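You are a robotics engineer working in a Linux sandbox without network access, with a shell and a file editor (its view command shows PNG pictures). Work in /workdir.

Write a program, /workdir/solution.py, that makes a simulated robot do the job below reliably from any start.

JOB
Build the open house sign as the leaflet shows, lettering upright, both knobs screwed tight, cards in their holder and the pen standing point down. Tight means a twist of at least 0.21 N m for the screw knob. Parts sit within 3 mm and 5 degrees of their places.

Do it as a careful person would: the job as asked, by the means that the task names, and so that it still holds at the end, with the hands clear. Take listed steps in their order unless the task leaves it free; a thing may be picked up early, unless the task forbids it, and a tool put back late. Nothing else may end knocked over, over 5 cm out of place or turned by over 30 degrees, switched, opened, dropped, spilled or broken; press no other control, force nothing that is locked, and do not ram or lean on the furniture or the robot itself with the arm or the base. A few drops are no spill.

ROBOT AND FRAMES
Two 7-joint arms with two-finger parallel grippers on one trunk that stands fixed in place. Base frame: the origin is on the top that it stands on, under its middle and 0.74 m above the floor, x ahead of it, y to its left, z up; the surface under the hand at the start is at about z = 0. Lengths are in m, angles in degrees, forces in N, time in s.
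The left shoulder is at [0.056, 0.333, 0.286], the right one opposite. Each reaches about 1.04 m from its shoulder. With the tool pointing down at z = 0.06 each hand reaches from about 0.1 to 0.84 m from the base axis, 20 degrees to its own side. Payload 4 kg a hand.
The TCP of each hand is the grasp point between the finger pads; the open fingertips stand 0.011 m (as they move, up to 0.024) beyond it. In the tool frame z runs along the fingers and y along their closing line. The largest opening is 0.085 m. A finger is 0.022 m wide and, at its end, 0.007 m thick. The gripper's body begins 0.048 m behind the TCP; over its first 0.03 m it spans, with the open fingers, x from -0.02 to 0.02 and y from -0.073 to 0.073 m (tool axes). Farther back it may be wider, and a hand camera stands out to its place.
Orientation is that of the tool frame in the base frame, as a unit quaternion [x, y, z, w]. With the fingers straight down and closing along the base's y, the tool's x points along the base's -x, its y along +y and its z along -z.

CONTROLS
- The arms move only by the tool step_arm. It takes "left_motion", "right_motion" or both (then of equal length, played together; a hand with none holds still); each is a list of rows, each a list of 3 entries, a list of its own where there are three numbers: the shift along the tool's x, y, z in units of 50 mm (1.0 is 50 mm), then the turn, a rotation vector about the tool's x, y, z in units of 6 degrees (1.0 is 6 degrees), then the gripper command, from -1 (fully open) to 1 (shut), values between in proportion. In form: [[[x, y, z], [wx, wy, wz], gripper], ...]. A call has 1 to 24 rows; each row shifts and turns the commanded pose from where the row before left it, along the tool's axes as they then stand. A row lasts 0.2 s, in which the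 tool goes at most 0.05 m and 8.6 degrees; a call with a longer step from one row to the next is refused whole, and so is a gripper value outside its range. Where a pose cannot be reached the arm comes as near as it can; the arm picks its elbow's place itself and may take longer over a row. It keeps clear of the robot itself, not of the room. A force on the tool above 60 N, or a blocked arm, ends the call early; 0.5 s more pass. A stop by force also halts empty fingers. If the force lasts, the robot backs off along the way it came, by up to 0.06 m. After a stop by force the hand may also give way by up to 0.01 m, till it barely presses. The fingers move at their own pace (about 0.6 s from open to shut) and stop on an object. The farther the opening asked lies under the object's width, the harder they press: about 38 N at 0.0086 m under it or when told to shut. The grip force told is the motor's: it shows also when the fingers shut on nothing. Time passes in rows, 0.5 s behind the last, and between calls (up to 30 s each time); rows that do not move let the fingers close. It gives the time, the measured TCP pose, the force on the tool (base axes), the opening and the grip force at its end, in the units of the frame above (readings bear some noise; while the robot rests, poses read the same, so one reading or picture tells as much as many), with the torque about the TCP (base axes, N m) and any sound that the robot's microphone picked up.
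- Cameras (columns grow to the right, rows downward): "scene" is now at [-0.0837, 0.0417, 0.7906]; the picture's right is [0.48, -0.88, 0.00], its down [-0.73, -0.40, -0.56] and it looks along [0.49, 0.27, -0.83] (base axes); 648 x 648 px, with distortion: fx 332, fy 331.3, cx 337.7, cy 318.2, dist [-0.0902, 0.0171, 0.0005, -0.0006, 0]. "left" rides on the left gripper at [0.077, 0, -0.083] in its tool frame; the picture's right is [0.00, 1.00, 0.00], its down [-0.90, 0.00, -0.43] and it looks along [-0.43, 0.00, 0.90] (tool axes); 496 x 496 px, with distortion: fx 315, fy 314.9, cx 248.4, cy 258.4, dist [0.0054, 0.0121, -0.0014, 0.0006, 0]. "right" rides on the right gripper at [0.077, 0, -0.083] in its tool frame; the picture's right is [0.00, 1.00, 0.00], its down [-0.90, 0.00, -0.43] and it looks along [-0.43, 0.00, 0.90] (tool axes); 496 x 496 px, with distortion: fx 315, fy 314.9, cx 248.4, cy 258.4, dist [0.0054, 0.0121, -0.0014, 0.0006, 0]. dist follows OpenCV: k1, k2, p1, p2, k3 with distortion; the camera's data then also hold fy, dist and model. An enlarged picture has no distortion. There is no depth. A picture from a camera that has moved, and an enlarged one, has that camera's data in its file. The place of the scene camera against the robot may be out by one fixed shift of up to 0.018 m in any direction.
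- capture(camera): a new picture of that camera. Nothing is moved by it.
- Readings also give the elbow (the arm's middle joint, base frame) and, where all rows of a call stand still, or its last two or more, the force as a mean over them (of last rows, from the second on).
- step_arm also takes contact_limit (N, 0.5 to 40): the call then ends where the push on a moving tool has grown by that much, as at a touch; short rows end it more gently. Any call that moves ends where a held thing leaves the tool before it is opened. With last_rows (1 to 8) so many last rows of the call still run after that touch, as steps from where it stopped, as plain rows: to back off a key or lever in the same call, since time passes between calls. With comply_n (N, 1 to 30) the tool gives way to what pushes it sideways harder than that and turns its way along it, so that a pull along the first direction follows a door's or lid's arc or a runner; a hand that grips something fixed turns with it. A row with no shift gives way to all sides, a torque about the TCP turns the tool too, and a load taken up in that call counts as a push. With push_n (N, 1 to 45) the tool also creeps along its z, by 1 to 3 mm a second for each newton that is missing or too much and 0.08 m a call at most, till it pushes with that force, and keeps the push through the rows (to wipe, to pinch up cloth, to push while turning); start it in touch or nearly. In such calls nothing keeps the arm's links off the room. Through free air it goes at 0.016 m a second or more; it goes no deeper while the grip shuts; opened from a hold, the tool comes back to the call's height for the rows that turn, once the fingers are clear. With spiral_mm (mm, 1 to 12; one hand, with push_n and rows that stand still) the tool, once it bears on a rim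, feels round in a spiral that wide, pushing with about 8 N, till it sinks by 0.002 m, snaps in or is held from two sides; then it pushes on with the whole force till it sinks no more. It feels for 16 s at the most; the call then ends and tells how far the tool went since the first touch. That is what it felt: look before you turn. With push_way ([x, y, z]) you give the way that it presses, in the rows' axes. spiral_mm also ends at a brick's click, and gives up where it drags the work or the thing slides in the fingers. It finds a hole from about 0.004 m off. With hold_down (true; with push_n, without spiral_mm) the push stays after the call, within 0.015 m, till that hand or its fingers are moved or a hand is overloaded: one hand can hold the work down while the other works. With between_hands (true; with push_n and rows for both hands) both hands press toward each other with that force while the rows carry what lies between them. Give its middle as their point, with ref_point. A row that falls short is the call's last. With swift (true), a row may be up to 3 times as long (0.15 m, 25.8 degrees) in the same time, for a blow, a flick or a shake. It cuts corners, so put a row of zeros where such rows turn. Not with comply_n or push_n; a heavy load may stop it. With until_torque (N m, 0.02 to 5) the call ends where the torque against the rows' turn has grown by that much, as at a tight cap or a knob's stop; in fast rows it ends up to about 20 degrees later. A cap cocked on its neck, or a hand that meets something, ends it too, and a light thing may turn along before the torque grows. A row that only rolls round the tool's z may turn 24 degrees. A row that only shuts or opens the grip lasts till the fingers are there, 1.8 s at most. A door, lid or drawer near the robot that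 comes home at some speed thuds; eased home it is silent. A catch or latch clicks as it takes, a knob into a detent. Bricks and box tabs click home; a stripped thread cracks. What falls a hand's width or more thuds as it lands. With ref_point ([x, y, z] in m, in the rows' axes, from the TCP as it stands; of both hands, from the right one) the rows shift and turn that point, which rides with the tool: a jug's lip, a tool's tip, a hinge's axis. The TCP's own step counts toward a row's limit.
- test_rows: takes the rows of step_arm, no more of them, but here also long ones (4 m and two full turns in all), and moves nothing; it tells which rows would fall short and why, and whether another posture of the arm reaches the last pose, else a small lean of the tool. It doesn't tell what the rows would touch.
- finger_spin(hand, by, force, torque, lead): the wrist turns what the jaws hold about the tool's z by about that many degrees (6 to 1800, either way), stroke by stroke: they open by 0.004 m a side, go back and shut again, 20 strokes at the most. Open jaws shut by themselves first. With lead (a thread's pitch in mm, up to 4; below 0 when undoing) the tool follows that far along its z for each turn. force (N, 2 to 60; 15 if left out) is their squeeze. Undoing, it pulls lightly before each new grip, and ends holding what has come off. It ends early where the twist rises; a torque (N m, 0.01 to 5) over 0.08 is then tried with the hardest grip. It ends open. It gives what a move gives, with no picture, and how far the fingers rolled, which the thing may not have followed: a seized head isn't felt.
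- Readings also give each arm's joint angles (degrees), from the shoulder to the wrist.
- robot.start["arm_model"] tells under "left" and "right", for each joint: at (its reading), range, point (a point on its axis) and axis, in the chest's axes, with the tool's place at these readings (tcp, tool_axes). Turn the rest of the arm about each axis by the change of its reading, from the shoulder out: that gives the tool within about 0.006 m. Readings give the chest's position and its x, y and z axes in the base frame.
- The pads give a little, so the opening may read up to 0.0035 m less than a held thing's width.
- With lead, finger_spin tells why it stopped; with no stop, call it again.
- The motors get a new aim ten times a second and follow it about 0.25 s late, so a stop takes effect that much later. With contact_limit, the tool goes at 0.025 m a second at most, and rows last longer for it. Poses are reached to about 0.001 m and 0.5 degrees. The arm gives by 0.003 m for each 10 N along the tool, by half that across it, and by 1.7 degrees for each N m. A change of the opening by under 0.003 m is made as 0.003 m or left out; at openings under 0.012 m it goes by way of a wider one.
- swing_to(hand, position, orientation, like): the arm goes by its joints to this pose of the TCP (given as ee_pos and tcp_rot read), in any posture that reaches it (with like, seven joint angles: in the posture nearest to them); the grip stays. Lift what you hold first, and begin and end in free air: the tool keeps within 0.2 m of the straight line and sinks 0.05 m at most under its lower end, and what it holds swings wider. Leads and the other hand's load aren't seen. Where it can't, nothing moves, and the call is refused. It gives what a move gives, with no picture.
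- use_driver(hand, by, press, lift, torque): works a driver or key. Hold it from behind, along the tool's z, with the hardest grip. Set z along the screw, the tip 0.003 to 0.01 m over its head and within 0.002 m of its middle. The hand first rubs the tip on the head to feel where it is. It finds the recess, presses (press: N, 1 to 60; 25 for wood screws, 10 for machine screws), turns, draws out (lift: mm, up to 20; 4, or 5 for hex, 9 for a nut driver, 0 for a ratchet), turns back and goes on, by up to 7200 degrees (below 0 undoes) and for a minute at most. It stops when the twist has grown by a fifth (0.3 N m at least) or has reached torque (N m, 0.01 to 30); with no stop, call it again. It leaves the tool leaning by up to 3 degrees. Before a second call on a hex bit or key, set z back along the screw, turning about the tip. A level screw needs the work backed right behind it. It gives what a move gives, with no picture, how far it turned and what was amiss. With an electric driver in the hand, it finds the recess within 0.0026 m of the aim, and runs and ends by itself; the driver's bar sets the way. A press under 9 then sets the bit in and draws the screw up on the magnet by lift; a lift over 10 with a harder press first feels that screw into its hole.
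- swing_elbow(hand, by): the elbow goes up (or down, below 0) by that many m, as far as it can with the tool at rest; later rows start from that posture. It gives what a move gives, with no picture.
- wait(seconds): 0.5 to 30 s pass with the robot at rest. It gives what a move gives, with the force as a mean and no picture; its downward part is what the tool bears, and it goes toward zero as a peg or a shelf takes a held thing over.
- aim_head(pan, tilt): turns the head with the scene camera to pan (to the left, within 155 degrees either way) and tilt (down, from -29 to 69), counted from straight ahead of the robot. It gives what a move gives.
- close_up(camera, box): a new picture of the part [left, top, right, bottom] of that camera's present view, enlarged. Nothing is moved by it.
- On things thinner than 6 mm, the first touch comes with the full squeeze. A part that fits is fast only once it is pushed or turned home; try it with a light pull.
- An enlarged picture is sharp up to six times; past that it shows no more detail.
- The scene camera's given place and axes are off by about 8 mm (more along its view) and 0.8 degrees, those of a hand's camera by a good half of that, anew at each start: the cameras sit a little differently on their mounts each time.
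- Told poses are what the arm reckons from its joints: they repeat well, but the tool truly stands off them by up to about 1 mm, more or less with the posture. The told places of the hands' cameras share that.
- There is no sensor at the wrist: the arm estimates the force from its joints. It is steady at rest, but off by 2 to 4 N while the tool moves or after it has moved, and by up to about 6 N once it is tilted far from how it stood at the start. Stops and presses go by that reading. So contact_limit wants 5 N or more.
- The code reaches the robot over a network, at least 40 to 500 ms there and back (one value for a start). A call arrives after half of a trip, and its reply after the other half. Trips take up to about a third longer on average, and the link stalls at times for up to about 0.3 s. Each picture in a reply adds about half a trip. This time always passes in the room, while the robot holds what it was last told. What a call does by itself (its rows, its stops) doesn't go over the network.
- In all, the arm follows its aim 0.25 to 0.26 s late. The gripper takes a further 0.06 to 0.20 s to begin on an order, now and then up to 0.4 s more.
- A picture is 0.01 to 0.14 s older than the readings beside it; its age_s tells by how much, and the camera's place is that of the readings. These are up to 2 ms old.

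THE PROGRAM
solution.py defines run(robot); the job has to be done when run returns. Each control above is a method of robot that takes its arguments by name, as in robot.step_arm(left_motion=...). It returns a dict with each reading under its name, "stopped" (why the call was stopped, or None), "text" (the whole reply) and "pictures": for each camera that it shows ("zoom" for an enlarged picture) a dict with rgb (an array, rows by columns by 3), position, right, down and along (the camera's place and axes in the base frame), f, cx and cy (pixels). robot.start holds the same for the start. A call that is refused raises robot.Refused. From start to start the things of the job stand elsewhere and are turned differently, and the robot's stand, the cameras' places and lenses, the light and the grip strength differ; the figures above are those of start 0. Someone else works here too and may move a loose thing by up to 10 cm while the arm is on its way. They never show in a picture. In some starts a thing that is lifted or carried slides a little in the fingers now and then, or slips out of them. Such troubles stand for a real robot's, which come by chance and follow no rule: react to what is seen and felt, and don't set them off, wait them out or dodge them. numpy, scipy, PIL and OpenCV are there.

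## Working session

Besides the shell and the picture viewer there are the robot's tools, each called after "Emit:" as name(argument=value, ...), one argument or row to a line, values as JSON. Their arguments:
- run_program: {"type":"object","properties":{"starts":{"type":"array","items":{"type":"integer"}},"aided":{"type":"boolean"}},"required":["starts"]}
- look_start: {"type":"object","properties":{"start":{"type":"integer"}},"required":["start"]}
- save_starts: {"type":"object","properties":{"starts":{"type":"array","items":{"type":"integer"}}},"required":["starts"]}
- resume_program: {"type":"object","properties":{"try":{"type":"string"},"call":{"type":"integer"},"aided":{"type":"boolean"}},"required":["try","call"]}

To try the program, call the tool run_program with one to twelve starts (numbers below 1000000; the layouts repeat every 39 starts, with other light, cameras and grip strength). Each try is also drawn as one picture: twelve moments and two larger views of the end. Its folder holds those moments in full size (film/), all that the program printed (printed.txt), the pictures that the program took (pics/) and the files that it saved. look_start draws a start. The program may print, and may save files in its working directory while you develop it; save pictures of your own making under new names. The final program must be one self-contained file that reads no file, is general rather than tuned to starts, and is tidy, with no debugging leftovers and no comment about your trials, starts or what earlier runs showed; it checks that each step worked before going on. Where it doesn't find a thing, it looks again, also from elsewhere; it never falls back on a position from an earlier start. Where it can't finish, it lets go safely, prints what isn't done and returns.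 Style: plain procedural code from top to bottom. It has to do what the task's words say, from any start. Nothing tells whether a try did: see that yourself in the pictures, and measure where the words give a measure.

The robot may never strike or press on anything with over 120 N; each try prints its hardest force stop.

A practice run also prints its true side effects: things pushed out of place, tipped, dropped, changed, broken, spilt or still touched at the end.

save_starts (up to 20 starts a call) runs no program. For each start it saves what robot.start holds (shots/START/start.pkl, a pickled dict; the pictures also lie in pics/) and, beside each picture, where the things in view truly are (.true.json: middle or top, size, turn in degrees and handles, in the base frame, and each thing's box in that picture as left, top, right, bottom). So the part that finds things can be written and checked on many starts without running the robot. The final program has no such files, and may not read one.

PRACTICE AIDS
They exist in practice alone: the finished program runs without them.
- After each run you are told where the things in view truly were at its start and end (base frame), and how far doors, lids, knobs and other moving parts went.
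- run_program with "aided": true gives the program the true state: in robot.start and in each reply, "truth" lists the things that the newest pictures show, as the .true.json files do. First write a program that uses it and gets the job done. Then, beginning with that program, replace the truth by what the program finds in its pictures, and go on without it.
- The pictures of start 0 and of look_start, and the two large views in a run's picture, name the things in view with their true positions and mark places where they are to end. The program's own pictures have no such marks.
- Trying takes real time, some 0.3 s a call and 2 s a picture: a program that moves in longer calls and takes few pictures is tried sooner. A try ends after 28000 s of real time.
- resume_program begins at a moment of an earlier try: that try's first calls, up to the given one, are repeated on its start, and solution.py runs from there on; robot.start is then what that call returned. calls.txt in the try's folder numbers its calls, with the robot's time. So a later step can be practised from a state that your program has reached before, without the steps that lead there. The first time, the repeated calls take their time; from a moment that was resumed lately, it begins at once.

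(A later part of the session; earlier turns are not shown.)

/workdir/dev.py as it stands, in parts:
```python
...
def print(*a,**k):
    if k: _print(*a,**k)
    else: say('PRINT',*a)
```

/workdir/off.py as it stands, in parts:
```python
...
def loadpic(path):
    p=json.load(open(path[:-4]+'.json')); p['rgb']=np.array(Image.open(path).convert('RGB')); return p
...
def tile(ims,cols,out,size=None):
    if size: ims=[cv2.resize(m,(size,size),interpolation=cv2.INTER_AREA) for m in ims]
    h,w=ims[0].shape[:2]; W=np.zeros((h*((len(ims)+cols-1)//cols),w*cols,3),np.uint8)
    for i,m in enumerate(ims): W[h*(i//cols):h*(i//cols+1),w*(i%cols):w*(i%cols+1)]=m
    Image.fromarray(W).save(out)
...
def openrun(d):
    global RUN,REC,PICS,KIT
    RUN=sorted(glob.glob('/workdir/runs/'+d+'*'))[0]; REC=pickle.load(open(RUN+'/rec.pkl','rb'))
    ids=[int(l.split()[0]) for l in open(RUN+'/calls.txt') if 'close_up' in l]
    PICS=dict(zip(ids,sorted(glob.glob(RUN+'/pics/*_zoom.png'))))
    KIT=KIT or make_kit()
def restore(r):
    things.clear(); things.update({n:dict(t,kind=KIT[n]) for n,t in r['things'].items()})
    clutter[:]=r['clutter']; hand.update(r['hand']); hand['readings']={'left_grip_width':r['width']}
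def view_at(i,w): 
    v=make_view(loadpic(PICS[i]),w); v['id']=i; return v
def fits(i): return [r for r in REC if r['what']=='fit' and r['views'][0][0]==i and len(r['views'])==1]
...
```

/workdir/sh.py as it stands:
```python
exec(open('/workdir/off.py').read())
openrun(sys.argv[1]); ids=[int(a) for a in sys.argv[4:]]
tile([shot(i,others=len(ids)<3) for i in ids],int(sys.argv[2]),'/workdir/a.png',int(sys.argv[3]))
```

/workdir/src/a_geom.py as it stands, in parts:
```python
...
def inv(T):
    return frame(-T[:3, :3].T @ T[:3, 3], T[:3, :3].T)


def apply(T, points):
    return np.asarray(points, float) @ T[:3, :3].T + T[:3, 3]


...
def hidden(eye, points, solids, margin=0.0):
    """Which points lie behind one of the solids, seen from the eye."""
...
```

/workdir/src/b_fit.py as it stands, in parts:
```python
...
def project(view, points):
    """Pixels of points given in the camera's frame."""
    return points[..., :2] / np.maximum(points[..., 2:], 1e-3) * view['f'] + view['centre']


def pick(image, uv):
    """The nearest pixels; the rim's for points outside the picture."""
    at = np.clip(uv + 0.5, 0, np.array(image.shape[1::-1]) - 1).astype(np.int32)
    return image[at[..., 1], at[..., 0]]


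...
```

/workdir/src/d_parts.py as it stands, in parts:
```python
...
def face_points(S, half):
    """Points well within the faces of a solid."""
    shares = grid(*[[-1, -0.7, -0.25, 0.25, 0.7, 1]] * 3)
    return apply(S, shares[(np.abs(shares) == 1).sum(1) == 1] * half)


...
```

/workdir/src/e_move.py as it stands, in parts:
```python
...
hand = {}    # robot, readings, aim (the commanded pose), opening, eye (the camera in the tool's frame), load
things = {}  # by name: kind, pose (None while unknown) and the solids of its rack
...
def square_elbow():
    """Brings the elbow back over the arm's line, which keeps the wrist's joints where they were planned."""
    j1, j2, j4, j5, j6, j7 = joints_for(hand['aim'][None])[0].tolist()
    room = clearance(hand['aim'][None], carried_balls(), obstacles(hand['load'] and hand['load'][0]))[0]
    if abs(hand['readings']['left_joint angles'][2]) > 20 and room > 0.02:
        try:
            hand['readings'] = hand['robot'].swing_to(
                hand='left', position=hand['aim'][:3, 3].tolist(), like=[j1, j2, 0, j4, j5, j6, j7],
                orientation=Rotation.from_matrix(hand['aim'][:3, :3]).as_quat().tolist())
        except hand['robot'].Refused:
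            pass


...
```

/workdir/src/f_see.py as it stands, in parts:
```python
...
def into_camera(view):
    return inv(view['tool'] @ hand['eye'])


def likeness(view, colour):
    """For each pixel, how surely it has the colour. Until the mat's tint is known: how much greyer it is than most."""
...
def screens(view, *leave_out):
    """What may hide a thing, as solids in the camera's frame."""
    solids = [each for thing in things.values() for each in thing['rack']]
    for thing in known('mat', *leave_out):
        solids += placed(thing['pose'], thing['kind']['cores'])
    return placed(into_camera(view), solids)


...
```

Emit:
run_program(
  starts=[7],
  aided=true,
)

```text
start 7: the program ran to its end; ended at 348 s after 229 calls; force stops 9, the hardest at 60 N; side effects: none; picture: runs/013_start7/film.png
truly, at the start (base frame, m): grooved post middle [0.455, 0.69, 0.101], turned -90.0 degrees; grooved post middle [0.455, 0.6, 0.101], turned 90.0 degrees; green sign strip middle [0.325, 0.645, 0.023], turned -90.0 degrees; red sign panel middle [0.39, 0.645, 0.051], turned -90.0 degrees; blue sign strip middle [0.26, 0.645, 0.023], turned -90.0 degrees; cap rail middle [0.43, 0.39, 0.025], turned -90.0 degrees; card holder middle [0.207, 0.004, 0.014], turned 148.0 degrees; business card pack middle [0.34, 0.105, 0.034], turned -90.0 degrees; guest pen middle [0.425, 0.155, 0.072], turned -90.0 degrees; screw knob middle [0.229, 0.169, 0.023], turned -148.0 degrees; screw knob middle [0.44, 0.237, 0.023], turned 60.0 degrees; studio microphone middle [0.45, -0.188, 0.069], turned -90.0 degrees; sign parts board middle [0.355, 0.39, 0.017], turned -90.0 degrees; white lead middle [0.362, -0.203, 0.003]; sign leaflet middle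 [0.614, 0.402, 0.133], turned -91.0 degrees; sign base middle [0.295, 0.39, 0.021], turned -90.0 degrees
truly, at the end (base frame, m): grooved post middle [0.455, 0.69, 0.101], turned -90.0 degrees; grooved post middle [0.455, 0.6, 0.101], turned 90.0 degrees; green sign strip middle [0.325, 0.645, 0.023], turned -90.0 degrees; red sign panel middle [0.39, 0.645, 0.051], turned -90.0 degrees; blue sign strip middle [0.26, 0.645, 0.023], turned -90.0 degrees; cap rail middle [0.43, 0.39, 0.025], turned -90.0 degrees; card holder middle [0.207, 0.004, 0.014], turned 148.0 degrees; business card pack middle [0.34, 0.105, 0.034], turned -90.0 degrees; guest pen middle [0.425, 0.155, 0.072], turned -90.0 degrees; screw knob middle [0.255, 0.15, 0.027], turned -167.0 degrees; screw knob middle [0.456, 0.23, 0.027], turned -36.0 degrees; desk camera middle [0.45, -0.313, 0.051], turned -90.0 degrees; white plug middle [0.345, -0.322, 0.006], turned 180.0 degrees; white plug middle [0.379, -0.322, 0.006], turned -180.0 degrees; blue plug middle [0.313, -0.322, 0.006], turned 180.0 degrees; studio microphone middle [0.45, -0.188, 0.069], turned -90.0 degrees
```

```bash
cd /workdir && ./lg 013 24 150 | cut -c1-190
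```

```text
 25  54.4    fit first knob pic 25 n 6 share 0.76 paint 0.95 (0.2281 0.1698 0.0214 y-46.2 t97.1) err[-0.9  0.8 -1.6] T[y-148 t90] 0.1s
 25  54.4    fit first knob pic 25 n 1 share 0.79 paint 0.93 (0.2279 0.1704 0.0197 y-45.2 t95.4) err[-1.1  1.4 -3.3] T[y-148 t90] 0.0s
 25  54.4 plan first knob cost 14.1 tool (0.230 0.167 0.041 lean 13 cam -45) grasp [-0.  17.5 19.3] to [0.246, 0.166, 0.023] t90 4.0s
 28  61.2    fit first knob pic 28 n 1 share 0.77 paint 0.90 (0.2287 0.1693 0.0222 y-45.1 t93.9) err[-0.3  0.3 -0.8] T[y-148 t90] 0.1s
 28  61.2 plan first knob cost 10.1 tool (0.230 0.167 0.041 lean 12 cam -45) grasp [-0.  17.5 19.3] to [0.246, 0.166, 0.023] t90 0.0s
 31  66.5 grip 0.000 -> 0.0295 24.9
 34  68.7    fit first knob pic 34 n 1 share 0.76 paint 0.93 (0.2290 0.1689 0.0663 y-45.1 t90.7) err[ 0.  -0.1  0.3] T[y46 t90] 0.1s
 34  68.7 load moved [-1.2  0.5 -0.  -0.   3.1 -0.2] host shift [0. 0. 0.] w 0.0295
 38  71.9    fit first knob pic 38 n 1 share 0.71 paint 0.94 (0.2548 0.1515 0.0358 y-59.9 t89.8) err[-0.2  1.5 -1.2] T[y44 t89] 0.1s
 38  71.9 load moved [-1.   0.   1.   0.   0.   0.1] host shift [0. 0. 0.] w 0.0295
 41  74.2    stop: step_arm stopped in row 1 (left hand): the force on the tool changed by as much as was asked; the commanded pose now li F [0.8, -0.6, 1.5] w 0.0295
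 42  76.4 lowered short -0.3 (0.257 0.148 0.041 lean 10 cam -60) F [1.0, -0.5, 1.3]
 43  77.4 grip 0.039 -> 0.0388 0.0
 46  79.8    fit first knob pic 46 n 1 share 0.40 paint 0.56 (0.2553 0.1502 0.0227 y-59.4 t90.3) err[-8.7 -2.8 -0.3] T[y30 t90] 0.1s
 46  79.8    fit first knob pic 46 n 6 share 0.84 paint 0.93 (0.2639 0.1532 0.0232 y-60.4 t90.5) err[-0.1  0.2  0.2] T[y30 t90] 0.1s
 46  79.8    fit first knob pic 46 n 1 share 0.83 paint 0.94 (0.2639 0.1532 0.0232 y-60.4 t90.5) err[-0.1  0.2  0.2] T[y30 t90] 0.0s
 46  79.8 plan first knob cost 6.4 tool (0.269 0.145 0.039 lean 38 cam -62) grasp [-0.  16.5 28.4] to [0.425, 0.07, 0.008] t0 1.1s
 49  84.2    fit first knob pic 49 n 1 share 0.75 paint 0.92 (0.2641 0.1525 0.0232 y-60.6 t90.5) err[ 0.1 -0.5  0.2] T[y30 t90] 0.1s
 49  84.2 plan first knob cost 2.4 tool (0.269 0.145 0.039 lean 38 cam -62) grasp [-0.  16.5 28.4] to [0.425, 0.07, 0.008] t0 0.0s
 52  89.4 grip 0.000 -> 0.0300 25.1
 55  91.6    fit first knob pic 55 n 1 share 0.61 paint 0.94 (0.2637 0.1533 0.0663 y-60.6 t90.9) err[-0.3  0.3  0.3] T[y30 t90] 0.1s
 55  91.6    fit first knob pic 55 n 45 share 0.68 paint 0.93 (0.2644 0.1521 0.0656 y-60.2 t74.8) err[ 0.4 -0.9 -0.4] T[y30 t90] 0.6s
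 55  91.6 load moved [-4.6  0.3  0.6  0.  15.9  0. ] host shift [0. 0. 0.] w 0.03
 61 103.4    fit first knob pic 61 n 1 share 0.74 paint 0.93 (0.4255 0.0703 0.0393 y-134.9 t0.1) err[0.5 0.3 0.3] T[y-170 t15] 0.1s
 61 103.4 load moved [-0.7  0.   0.5  0.   0.   0. ] host shift [0. 0. 0.] w 0.03
 64 105.7    stop: step_arm stopped in row 1 (left hand): the force on the tool changed by as much as was asked; the commanded pose now li F [0.0, 1.0, 0.4] w 0.03
 65 107.8 lowered short 2.4 (0.416 0.061 0.043 lean 37 cam 45) F [0.5, 1.1, 0.2]
 66 108.8 grip 0.039 -> 0.0388 0.1
 69 111.2    fit first knob pic 69 n 1 share 0.44 paint 0.74 (0.4248 0.0702 0.0292 y-135.0 t0.1) err[3.8 4.2 2.2] T[y-168 t0] 0.1s
 69 111.2    fit first knob pic 69 n 6 share 0.61 paint 0.97 (0.4219 0.0659 0.0289 y-118.6 t166.4) err[ 0.9 -0.1  1.9] T[y-168 t0] 0.2s
 69 111.2    fit first knob pic 69 n 1 share 0.63 paint 0.97 (0.4219 0.0659 0.0295 y-118.4 t166.9) err[ 0.9 -0.1  2.5] T[y-168 t0] 0.0s
 69 111.2 plan first knob cost 18.3 tool (0.415 0.054 0.036 lean 62 cam 65) grasp [ 0.  15.1 12.8] to [0.435, 0.086, 0.023] t90 4.1s
 72 118.6    fit first knob pic 72 n 1 share 0.52 paint 0.86 (0.4218 0.0662 0.0272 y-118.8 t166.9) err[0.8 0.2 0.2] T[y-168 t0] 0.1s
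 72 118.6    fit first knob pic 72 n 6 share 0.70 paint 0.95 (0.4223 0.0655 0.0247 y91.6 t2.7) err[ 1.3 -0.5 -2.3] T[y-168 t0] 0.1s
 72 118.6    fit first knob pic 72 n 1 share 0.71 paint 0.95 (0.4223 0.0655 0.0246 y92.0 t2.6) err[ 1.3 -0.5 -2.4] T[y-168 t0] 0.0s
 72 118.6 plan first knob cost 0.9 tool (0.421 0.064 0.047 lean 6 cam 62) grasp [ 0.   2.2 38.9] to [0.255, 0.15, 0.008] t0 0.2s
 77 125.2    fit first knob pic 77 n 1 share 0.69 paint 0.96 (0.4224 0.0659 0.0272 y91.7 t2.7) err[ 1.4 -0.1  0.2] T[y-168 t0] 0.1s
 77 125.2    fit first knob pic 77 n 6 share 0.75 paint 0.96 (0.4221 0.0658 0.0266 y89.9 t0.7) err[ 1.1 -0.2 -0.4] T[y-168 t0] 0.1s
 77 125.2    fit first knob pic 77 n 1 share 0.75 paint 0.97 (0.4221 0.0658 0.0265 y89.5 t0.7) err[ 1.1 -0.2 -0.5] T[y-168 t0] 0.0s
 77 125.2 plan first knob cost -3.5 tool (0.421 0.064 0.047 lean 8 cam 59) grasp [ 0.   2.2 38.9] to [0.255, 0.15, 0.008] t0 0.2s
 80 130.4 grip 0.000 -> 0.0295 24.8
 83 132.7    fit first knob pic 83 n 1 share 0.63 paint 0.94 (0.4232 0.0653 0.0705 y89.7 t0.9) err[0.2 0.3 0.5] T[y-167 t2] 0.1s
 83 132.7    fit first knob pic 83 n 45 share 0.65 paint 0.94 (0.4232 0.0653 0.0705 y89.7 t0.9) err[0.2 0.3 0.5] T[y-167 t2] 0.7s
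 83 132.7 load moved [-0.2  0.2 -1.1  0.1 -0.6  0. ] host shift [0. 0. 0.] w 0.0295
 88 138.5    fit first knob pic 88 n 1 share 0.70 paint 0.96 (0.2567 0.1505 0.0403 y89.8 t0.1) err[0.7 0.5 0.3] T[y-167 t1] 0.1s
 88 138.5    fit first knob pic 88 n 45 share 0.70 paint 0.96 (0.2567 0.1505 0.0403 y89.8 t0.1) err[0.7 0.5 0.3] T[y-167 t1] 0.7s
 88 138.5 load moved [-0.3  0.2  0.3  0.1  0.2  0. ] host shift [0. 0. 0.] w 0.0295
 91 141.5    stop: step_arm stopped in row 1 (left hand): the force on the tool changed by as much as was asked; the commanded pose now li F [0.3, 0.2, 0.4] w 0.0295
 92 143.7 lowered short 0.8 (0.255 0.149 0.047 lean 8 cam 60) F [0.4, 0.2, 0.4]
 93 144.6 grip 0.039 -> 0.0388 0.0
 96 147.1    fit first knob pic 96 n 1 share 0.66 paint 0.96 (0.2560 0.1500 0.0256 y89.8 t0.2) err[ 1.   0.  -1.4] T[y-167 t0] 0.1s
 96 147.1    fit first knob pic 96 n 6 share 0.68 paint 0.96 (0.2560 0.1497 0.0248 y91.4 t0.1) err[ 1.  -0.3 -2.2] T[y-167 t0] 0.1s
 96 147.1    fit first knob pic 96 n 1 share 0.68 paint 0.96 (0.2559 0.1495 0.0243 y91.4 t0.3) err[ 0.9 -0.5 -2.7] T[y-167 t0] 0.0s
 96 147.1 === bring second knob
102 155.9    fit second knob pic 102 n 6 share 0.83 paint 0.94 (0.4402 0.2396 0.0219 y179.3 t90.1) err[ 0.2  0.6 -1.1] T[y89 t90] 0.1s
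102 155.9    fit second knob pic 102 n 1 share 0.83 paint 0.94 (0.4401 0.2396 0.0216 y179.4 t90.1) err[ 0.1  0.6 -1.4] T[y89 t90] 0.0s
102 155.9 plan second knob cost 14.4 tool (0.441 0.235 0.040 lean 1 cam 89) grasp [-17.    5.   18.5] to [0.446, 0.214, 0.023] t90 5.3s
105 166.6    fit second knob pic 105 n 1 share 0.85 paint 0.90 (0.4412 0.2398 0.0231 y179.9 t89.9) err[1.2 0.8 0.1] T[y89 t90] 0.1s
105 166.6 plan second knob cost 9.8 tool (0.441 0.235 0.040 lean 2 cam 90) grasp [-17.    5.   18.5] to [0.446, 0.214, 0.023] t90 0.0s
108 171.9 grip 0.000 -> 0.0368 24.9
111 174.1    fit second knob pic 111 n 1 share 0.91 paint 0.90 (0.4425 0.2383 0.0648 y179.9 t90.1) err[ 0.5 -0.7 -1.2] T[y85 t89] 0.1s
111 174.1 load moved [-1.4  0.4  0.4 -0.1  0.1  0.1] host shift [0. 0. 0.] w 0.0368
116 181.7    fit second knob pic 116 n 1 share 0.89 paint 0.91 (0.4554 0.2313 0.0350 y60.0 t89.9) err[-1.6  1.3 -2. ] T[y-37 t89] 0.1s
116 181.7 load moved [-1.4 -0.   1.3  0.   0.4 -0.1] host shift [0. 0. 0.] w 0.0368
119 184.0    stop: step_arm stopped in row 1 (left hand): the force on the tool changed by as much as was asked; the commanded pose now li F [0.4, -0.5, 1.9] w 0.0368
120 186.2 lowered short -1.8 (0.453 0.232 0.040 lean 1 cam -30) F [0.2, -0.6, 1.8]
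121 187.2 grip 0.046 -> 0.0463 0.1
124 189.4    fit second knob pic 124 n 1 share 0.74 paint 0.92 (0.4553 0.2305 0.0193 y59.5 t89.4) err[-2.7  1.5 -3.7] T[y-30 t90] 0.1s
124 189.4 plan second knob cost 4.3 tool (0.463 0.240 0.038 lean 44 cam -120) grasp [ 0.  15.6 30.5] to [0.455, 0.23, 0.008] t0 1.5s
130 202.6    fit second knob pic 130 n 1 share 0.86 paint 0.93 (0.4577 0.2304 0.0218 y59.9 t89.6) err[-0.3  1.4 -1.2] T[y-30 t90] 0.1s
130 202.6 plan second knob cost -0.2 tool (0.464 0.241 0.038 lean 45 cam -120) grasp [ 0.  15.6 30.5] to [0.455, 0.23, 0.008] t0 0.0s
133 208.0 grip 0.000 -> 0.0295 24.4
136 210.2    fit second knob pic 136 n 1 share 0.80 paint 0.92 (0.4582 0.2310 0.0655 y59.7 t89.4) err[ 0.2  1.  -0.5] T[y-31 t90] 0.1s
136 210.2 load moved [ 0.6  0.5 -0.4 -0.1 -0.1  0.1] host shift [0. 0. 0.] w 0.0295
142 221.2    fit second knob pic 142 n 1 share 0.86 paint 0.88 (0.4559 0.2300 0.0403 y-44.8 t0.9) err[-0.1  0.   0.3] T[y-36 t0] 0.1s
142 221.2 load moved [-0.2 -0.1 -0.  -0.   0.9  0. ] host shift [0. 0. 0.] w 0.0295
145 223.6    stop: step_arm stopped in row 1 (left hand): the force on the tool changed by as much as was asked; the commanded pose now li F [0.7, 0.2, 0.5] w 0.0295
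146 225.9 lowered short 0.3 (0.466 0.220 0.039 lean 46 cam -44) F [0.9, -0.1, 0.3]
147 226.9 grip 0.039 -> 0.0388 0.1
150 229.3    fit second knob pic 150 n 1 share 0.81 paint 0.89 (0.4565 0.2297 0.0262 y-44.9 t0.8) err[ 0.5 -0.3 -0.8] T[y-36 t0] 0.1s
150 229.3 === bring first post
```

```bash
cd /workdir && ./lg 013 151 185 | cut -c1-210; python sh.py 013 4 450 55 69 $(grep "fit first post" runs/013*/log.txt | awk '{print $7}' | uniq | head -2)
```

```text
155 235.9    fit first post pic 155 n 8 share 0.86 paint 0.16 (0.4555 0.5998 0.1014 y90.0 t0.1) err[ 0.5 -0.2  0.4] T[y90 t0] 0.2s
155 235.9    fit first post pic 155 n 1 share 0.86 paint 0.16 (0.4555 0.5998 0.1014 y90.0 t0.1) err[ 0.5 -0.2  0.4] T[y90 t0] 0.0s
158 239.8 spot first post False 0.2s
168 258.9 spot first post (0.4559 0.6013 0.0995 y98.9 t0.1) err[ 0.9  1.3 -1.5] T[y90 t0] 1.0s
172 267.5    fit first post pic 172 n 12 share 0.62 paint 0.16 (0.4592 0.6021 0.1065 y-81.0 t0.7) err[4.2 2.1 5.5] T[y90 t0] 0.2s
172 267.5    fit first post pic 172 n 1 share 0.62 paint 0.15 (0.4594 0.6022 0.1084 y-81.1 t0.4) err[4.4 2.2 7.4] T[y90 t0] 0.0s
182 285.2 spot first post (0.8184 0.6442 0.0100 y7.5 t90.0) err[363.4  44.2 -91. ] T[y90 t0] 1.0s
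183 285.2    stop: step_arm stopped in row 24 (left hand): the force on the tool passed its limit at 60 N (the readings are from after the F [-2.6, 0.5, 0.2] w 0.0388
184 292.7 TROUBLE in move : the arm was stopped: stopped in row 24 (left hand): the force on the tool passed its limit at 60 N (the readings are from after the stop); the commanded pose is now the measured one
```

View /workdir/a.png

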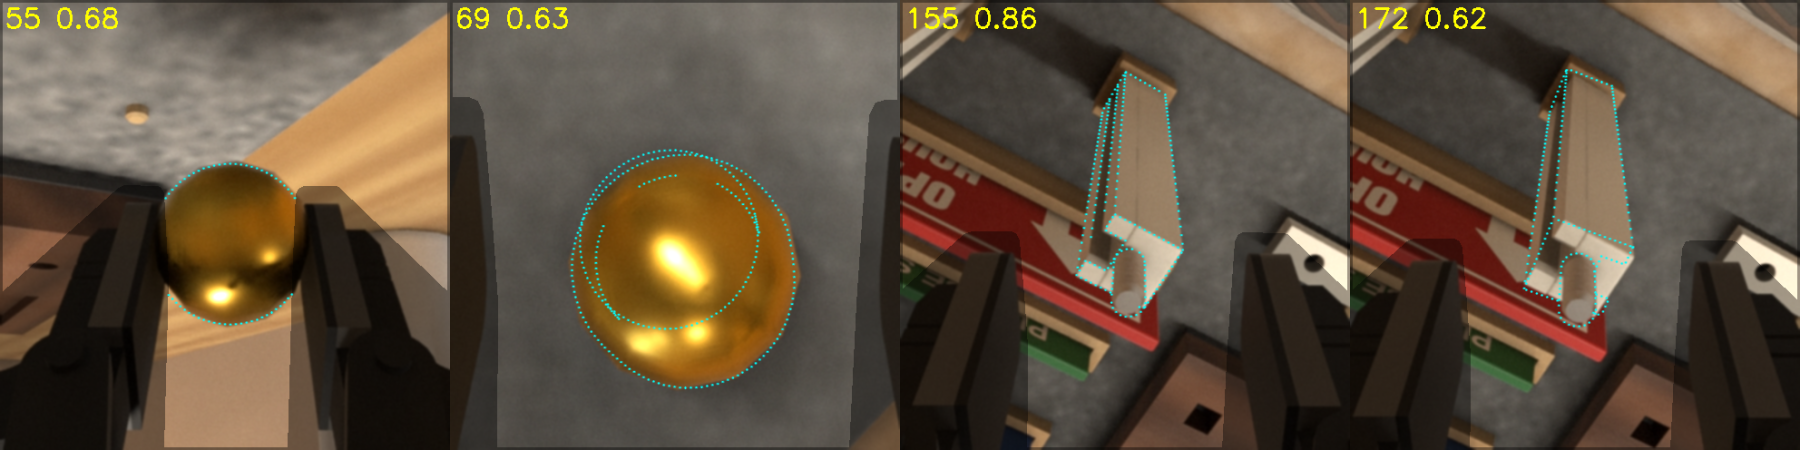

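```bash
cd /workdir && cat > t6.py <<'E'
exec(open('off.py').read())
ims=[]
for s in (0,7,12,28,33,20):
    p=loadpic('shots/%d/pics/000_scene.png'%s)
    xs,ys=np.meshgrid(np.linspace(1.0,-0.2,400),np.linspace(1.3,-0.5,600),indexing='ij')
    P=np.dstack([xs,ys,0*xs])-p['position']; R=np.array([p['right'],p['down'],p['along']]); C=P@R.T
    K=np.array([[p['f'],0,p['cx']],[0,p.get('fy',p['f']),p['cy']],[0,0,1]])
    uv=cv2.projectPoints(C.reshape(-1,3),np.zeros(3),np.zeros(3),K,np.array(p['dist']))[0].reshape(400,600,2).astype(np.float32)
    im=cv2.remap(p['rgb'],uv[...,0],uv[...,1],cv2.INTER_LINEAR)
    for x in np.arange(0,1,.2): r=int((1-x)/.003); cv2.line(im,(0,r),(599,r),(255,255,0)); cv2.putText(im,'%.1f'%x,(2,r-2),0,.4,(255,255,0))
    for y in np.arange(-.4,1.3,.2): c=int((1.3-y)/.003); cv2.line(im,(c,0),(c,399),(0,255,255)); cv2.putText(im,'%.1f'%y,(c+2,395),0,.4,(0,255,255))
    cv2.putText(im,str(s),(560,20),0,.7,(255,255,255),2); ims.append(im)
tile(ims,3,'a.png')
E
python t6.py
```

```text
(no output)
```

View /workdir/a.png

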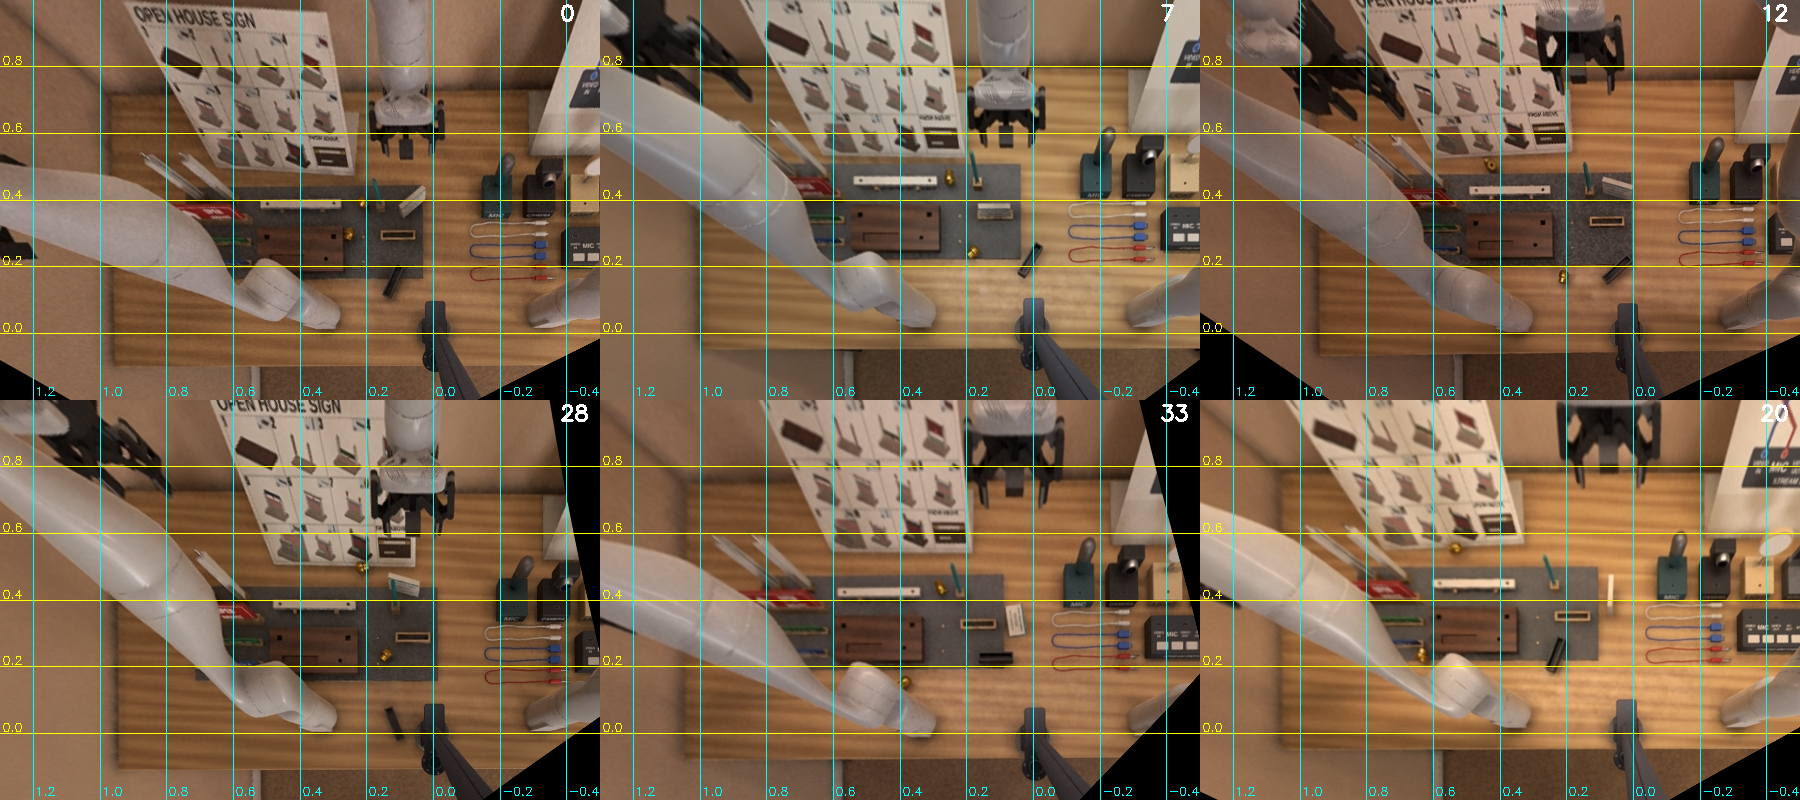

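```bash
cd /workdir && cat > t6.py <<'E'
exec(open('off.py').read())
openrun('013')
r=fits(155)[-1]
def tints(name,v):
    kind=things[name]['kind']; M=into_camera(v)@things[name]['pose']; out=[]
    S,h=kind['outline']; pts=face_points(S,h); loc=(pts-S[:3,3])/h
    uv=project(v,apply(M,pts)); seen=(pick(v['open'],uv)>0)&~hidden(inv(M)[:3,3],pts,[kind['outline']],-.0004)&~hidden(np.zeros(3),apply(M,pts),screens(v,name),-.0004)
    for ax in range(3):
        for sg in(-1,1):
            m=seen&(abs(loc[:,ax]-sg)<1e-6)
            if m.sum()>5: out.append('%s%s %s like %.2f'%('+-'[sg<0],'xyz'[ax],np.median(pick(v['tint'],uv[m])-hand['tint'],0).round(2),pick(likeness(v,kind['colour']),uv[m]).mean()))
    print(v['id'],name,' | '.join(out))
restore(r); things['first post']['pose']=r['result'][0]
for i in sorted(PICS):
    if i<12 or 150<i<183:
        v=view_at(i,.04 if i>20 else .085)
        for n in ('first post','second post','cards','rail'): tints(n,v)
E
python t6.py | awk 'NF>4'
```

```text
5 first post -x [ 0.07 -0.04  0.26] like 0.29 | +y [ 0.11 -0.09  0.11] like 0.05 | +z [ 0.02 -0.04  0.71] like 0.74
5 second post +x [ 0.07 -0.03  0.28] like 0.34 | +y [ 0.05 -0.05  0.42] like 0.46 | +z [ 0.03 -0.03  0.56] like 0.70
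5 rail +x [ 0.01 -0.03  0.63] like 0.90 | -y [ 0.02 -0.03  0.58] like 0.84 | +z [-0.02 -0.03  0.91] like 0.95
8 first post -x [ 0.04 -0.04  0.37] like 0.49 | -y [ 0.03 -0.05  0.55] like 0.78 | +z [ 0.02 -0.04  0.69] like 0.83
8 second post +x [ 0.06 -0.06  0.23] like 0.19 | +y [ 0.04 -0.06  0.31] like 0.44
8 cards +x [ 0.11 -0.16  0.19] like 0.14 | +y [ 0.15 -0.21  0.04] like 0.01 | +z [ 0.02 -0.05  0.87] like 0.93
8 rail -x [ 0.   -0.03  0.57] like 0.89 | +x [ 0.   -0.02  0.63] like 0.90 | +z [-0.02 -0.03  0.9 ] like 0.94
11 cards -x [ 0.05 -0.08  0.63] like 0.58 | -y [ 0.04 -0.06  0.82] like 0.82 | +z [ 0.02 -0.06  0.88] like 0.91
11 rail +x [ 0.01 -0.03  0.66] like 0.91 | +y [ 0.01 -0.03  0.54] like 0.78 | +z [ 0.   -0.04  0.9 ] like 0.95
155 first post +x [ 0.12 -0.14  0.17] like 0.02 | +y [ 0.17 -0.2  -0.26] like 0.00 | +z [ 0.04 -0.06  0.42] like 0.46
155 second post +y [ 0.06 -0.07  0.29] like 0.36
158 first post +x [ 0.12 -0.14  0.19] like 0.03 | +y [ 0.15 -0.17 -0.23] like 0.01 | +z [ 0.03 -0.04  0.53] like 0.59
158 second post -x [ 0.17 -0.19  0.01] like 0.00 | +y [ 0.13 -0.15 -0.01] like 0.06 | +z [ 0.05 -0.06  0.31] like 0.43
158 cards +x [ 0.19 -0.18 -1.24] like 0.00
158 rail -x [ 0.02 -0.04  0.55] like 0.80 | -y [ 0.03 -0.04  0.54] like 0.76 | +z [ 0.01 -0.04  0.89] like 0.94
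162 first post -x [ 0.08 -0.05  0.21] like 0.21 | +y [ 0.1  -0.08  0.18] like 0.07 | +z [ 0.03 -0.04  0.58] like 0.60
162 second post +x [ 0.09 -0.06  0.21] like 0.24 | +y [ 0.1  -0.08  0.34] like 0.14 | +z [ 0.03 -0.04  0.49] like 0.58
165 first post -x [ 0.06 -0.03  0.32] like 0.33 | -y [ 0.04 -0.06  0.56] like 0.72 | +z [ 0.03 -0.04  0.66] like 0.74
165 second post +x [ 0.09 -0.06  0.27] like 0.22 | +y [ 0.04 -0.06  0.26] like 0.46 | +z [ 0.03 -0.04  0.52] like 0.74
165 cards -x [ 0.04 -0.09  0.59] like 0.58 | +x [ 0.05 -0.1   0.66] like 0.54 | +y [ 0.13 -0.17  0.09] like 0.02 | +z [ 0.01 -0.06  0.89] like 0.93
165 rail +x [ 0.01 -0.03  0.56] like 0.84 | -y [ 0.02 -0.03  0.62] like 0.90 | +z [-0.01 -0.03  0.91] like 0.95
168 cards +x [ 0.06 -0.1   0.56] like 0.48 | +y [ 0.14 -0.19  0.27] like 0.01 | +z [ 0.02 -0.06  0.82] like 0.91
172 first post +x [ 0.12 -0.15  0.16] like 0.02 | +y [ 0.18 -0.19 -0.23] like 0.00 | +z [ 0.04 -0.06  0.43] like 0.46
172 second post +y [ 0.07 -0.08  0.16] like 0.24
175 first post +x [ 0.05 -0.07  0.28] like 0.33 | -y [ 0.05 -0.07  0.52] like 0.55 | +z [ 0.02 -0.04  0.57] like 0.81
175 second post -x [ 0.04 -0.05  0.13] like 0.26 | +y [ 0.05 -0.07  0.16] like 0.33 | +z [ 0.03 -0.04  0.49] like 0.62
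175 rail -x [ 0.02 -0.03  0.5 ] like 0.77 | +x [ 0.01 -0.03  0.49] like 0.83 | -y [ 0.03 -0.04  0.4 ] like 0.74 | +z [ 0.02 -0.03  0.77] like 0.93
178 first post -y [ 0.04 -0.07  0.51] like 0.73
178 cards +x [ 0.11 -0.18  0.15] like 0.12 | +z [ 0.   -0.06  0.89] like 0.94
178 rail -x [ 0.02 -0.04  0.58] like 0.86 | +y [ 0.01 -0.03  0.52] like 0.86 | +z [ 0.02 -0.04  0.86] like 0.94
182 cards -x [ 0.05 -0.08  0.03] like 0.26 | -y [ 0.1  -0.12  0.24] like 0.26 | +z [ 0.02 -0.05  0.86] like 0.93
```

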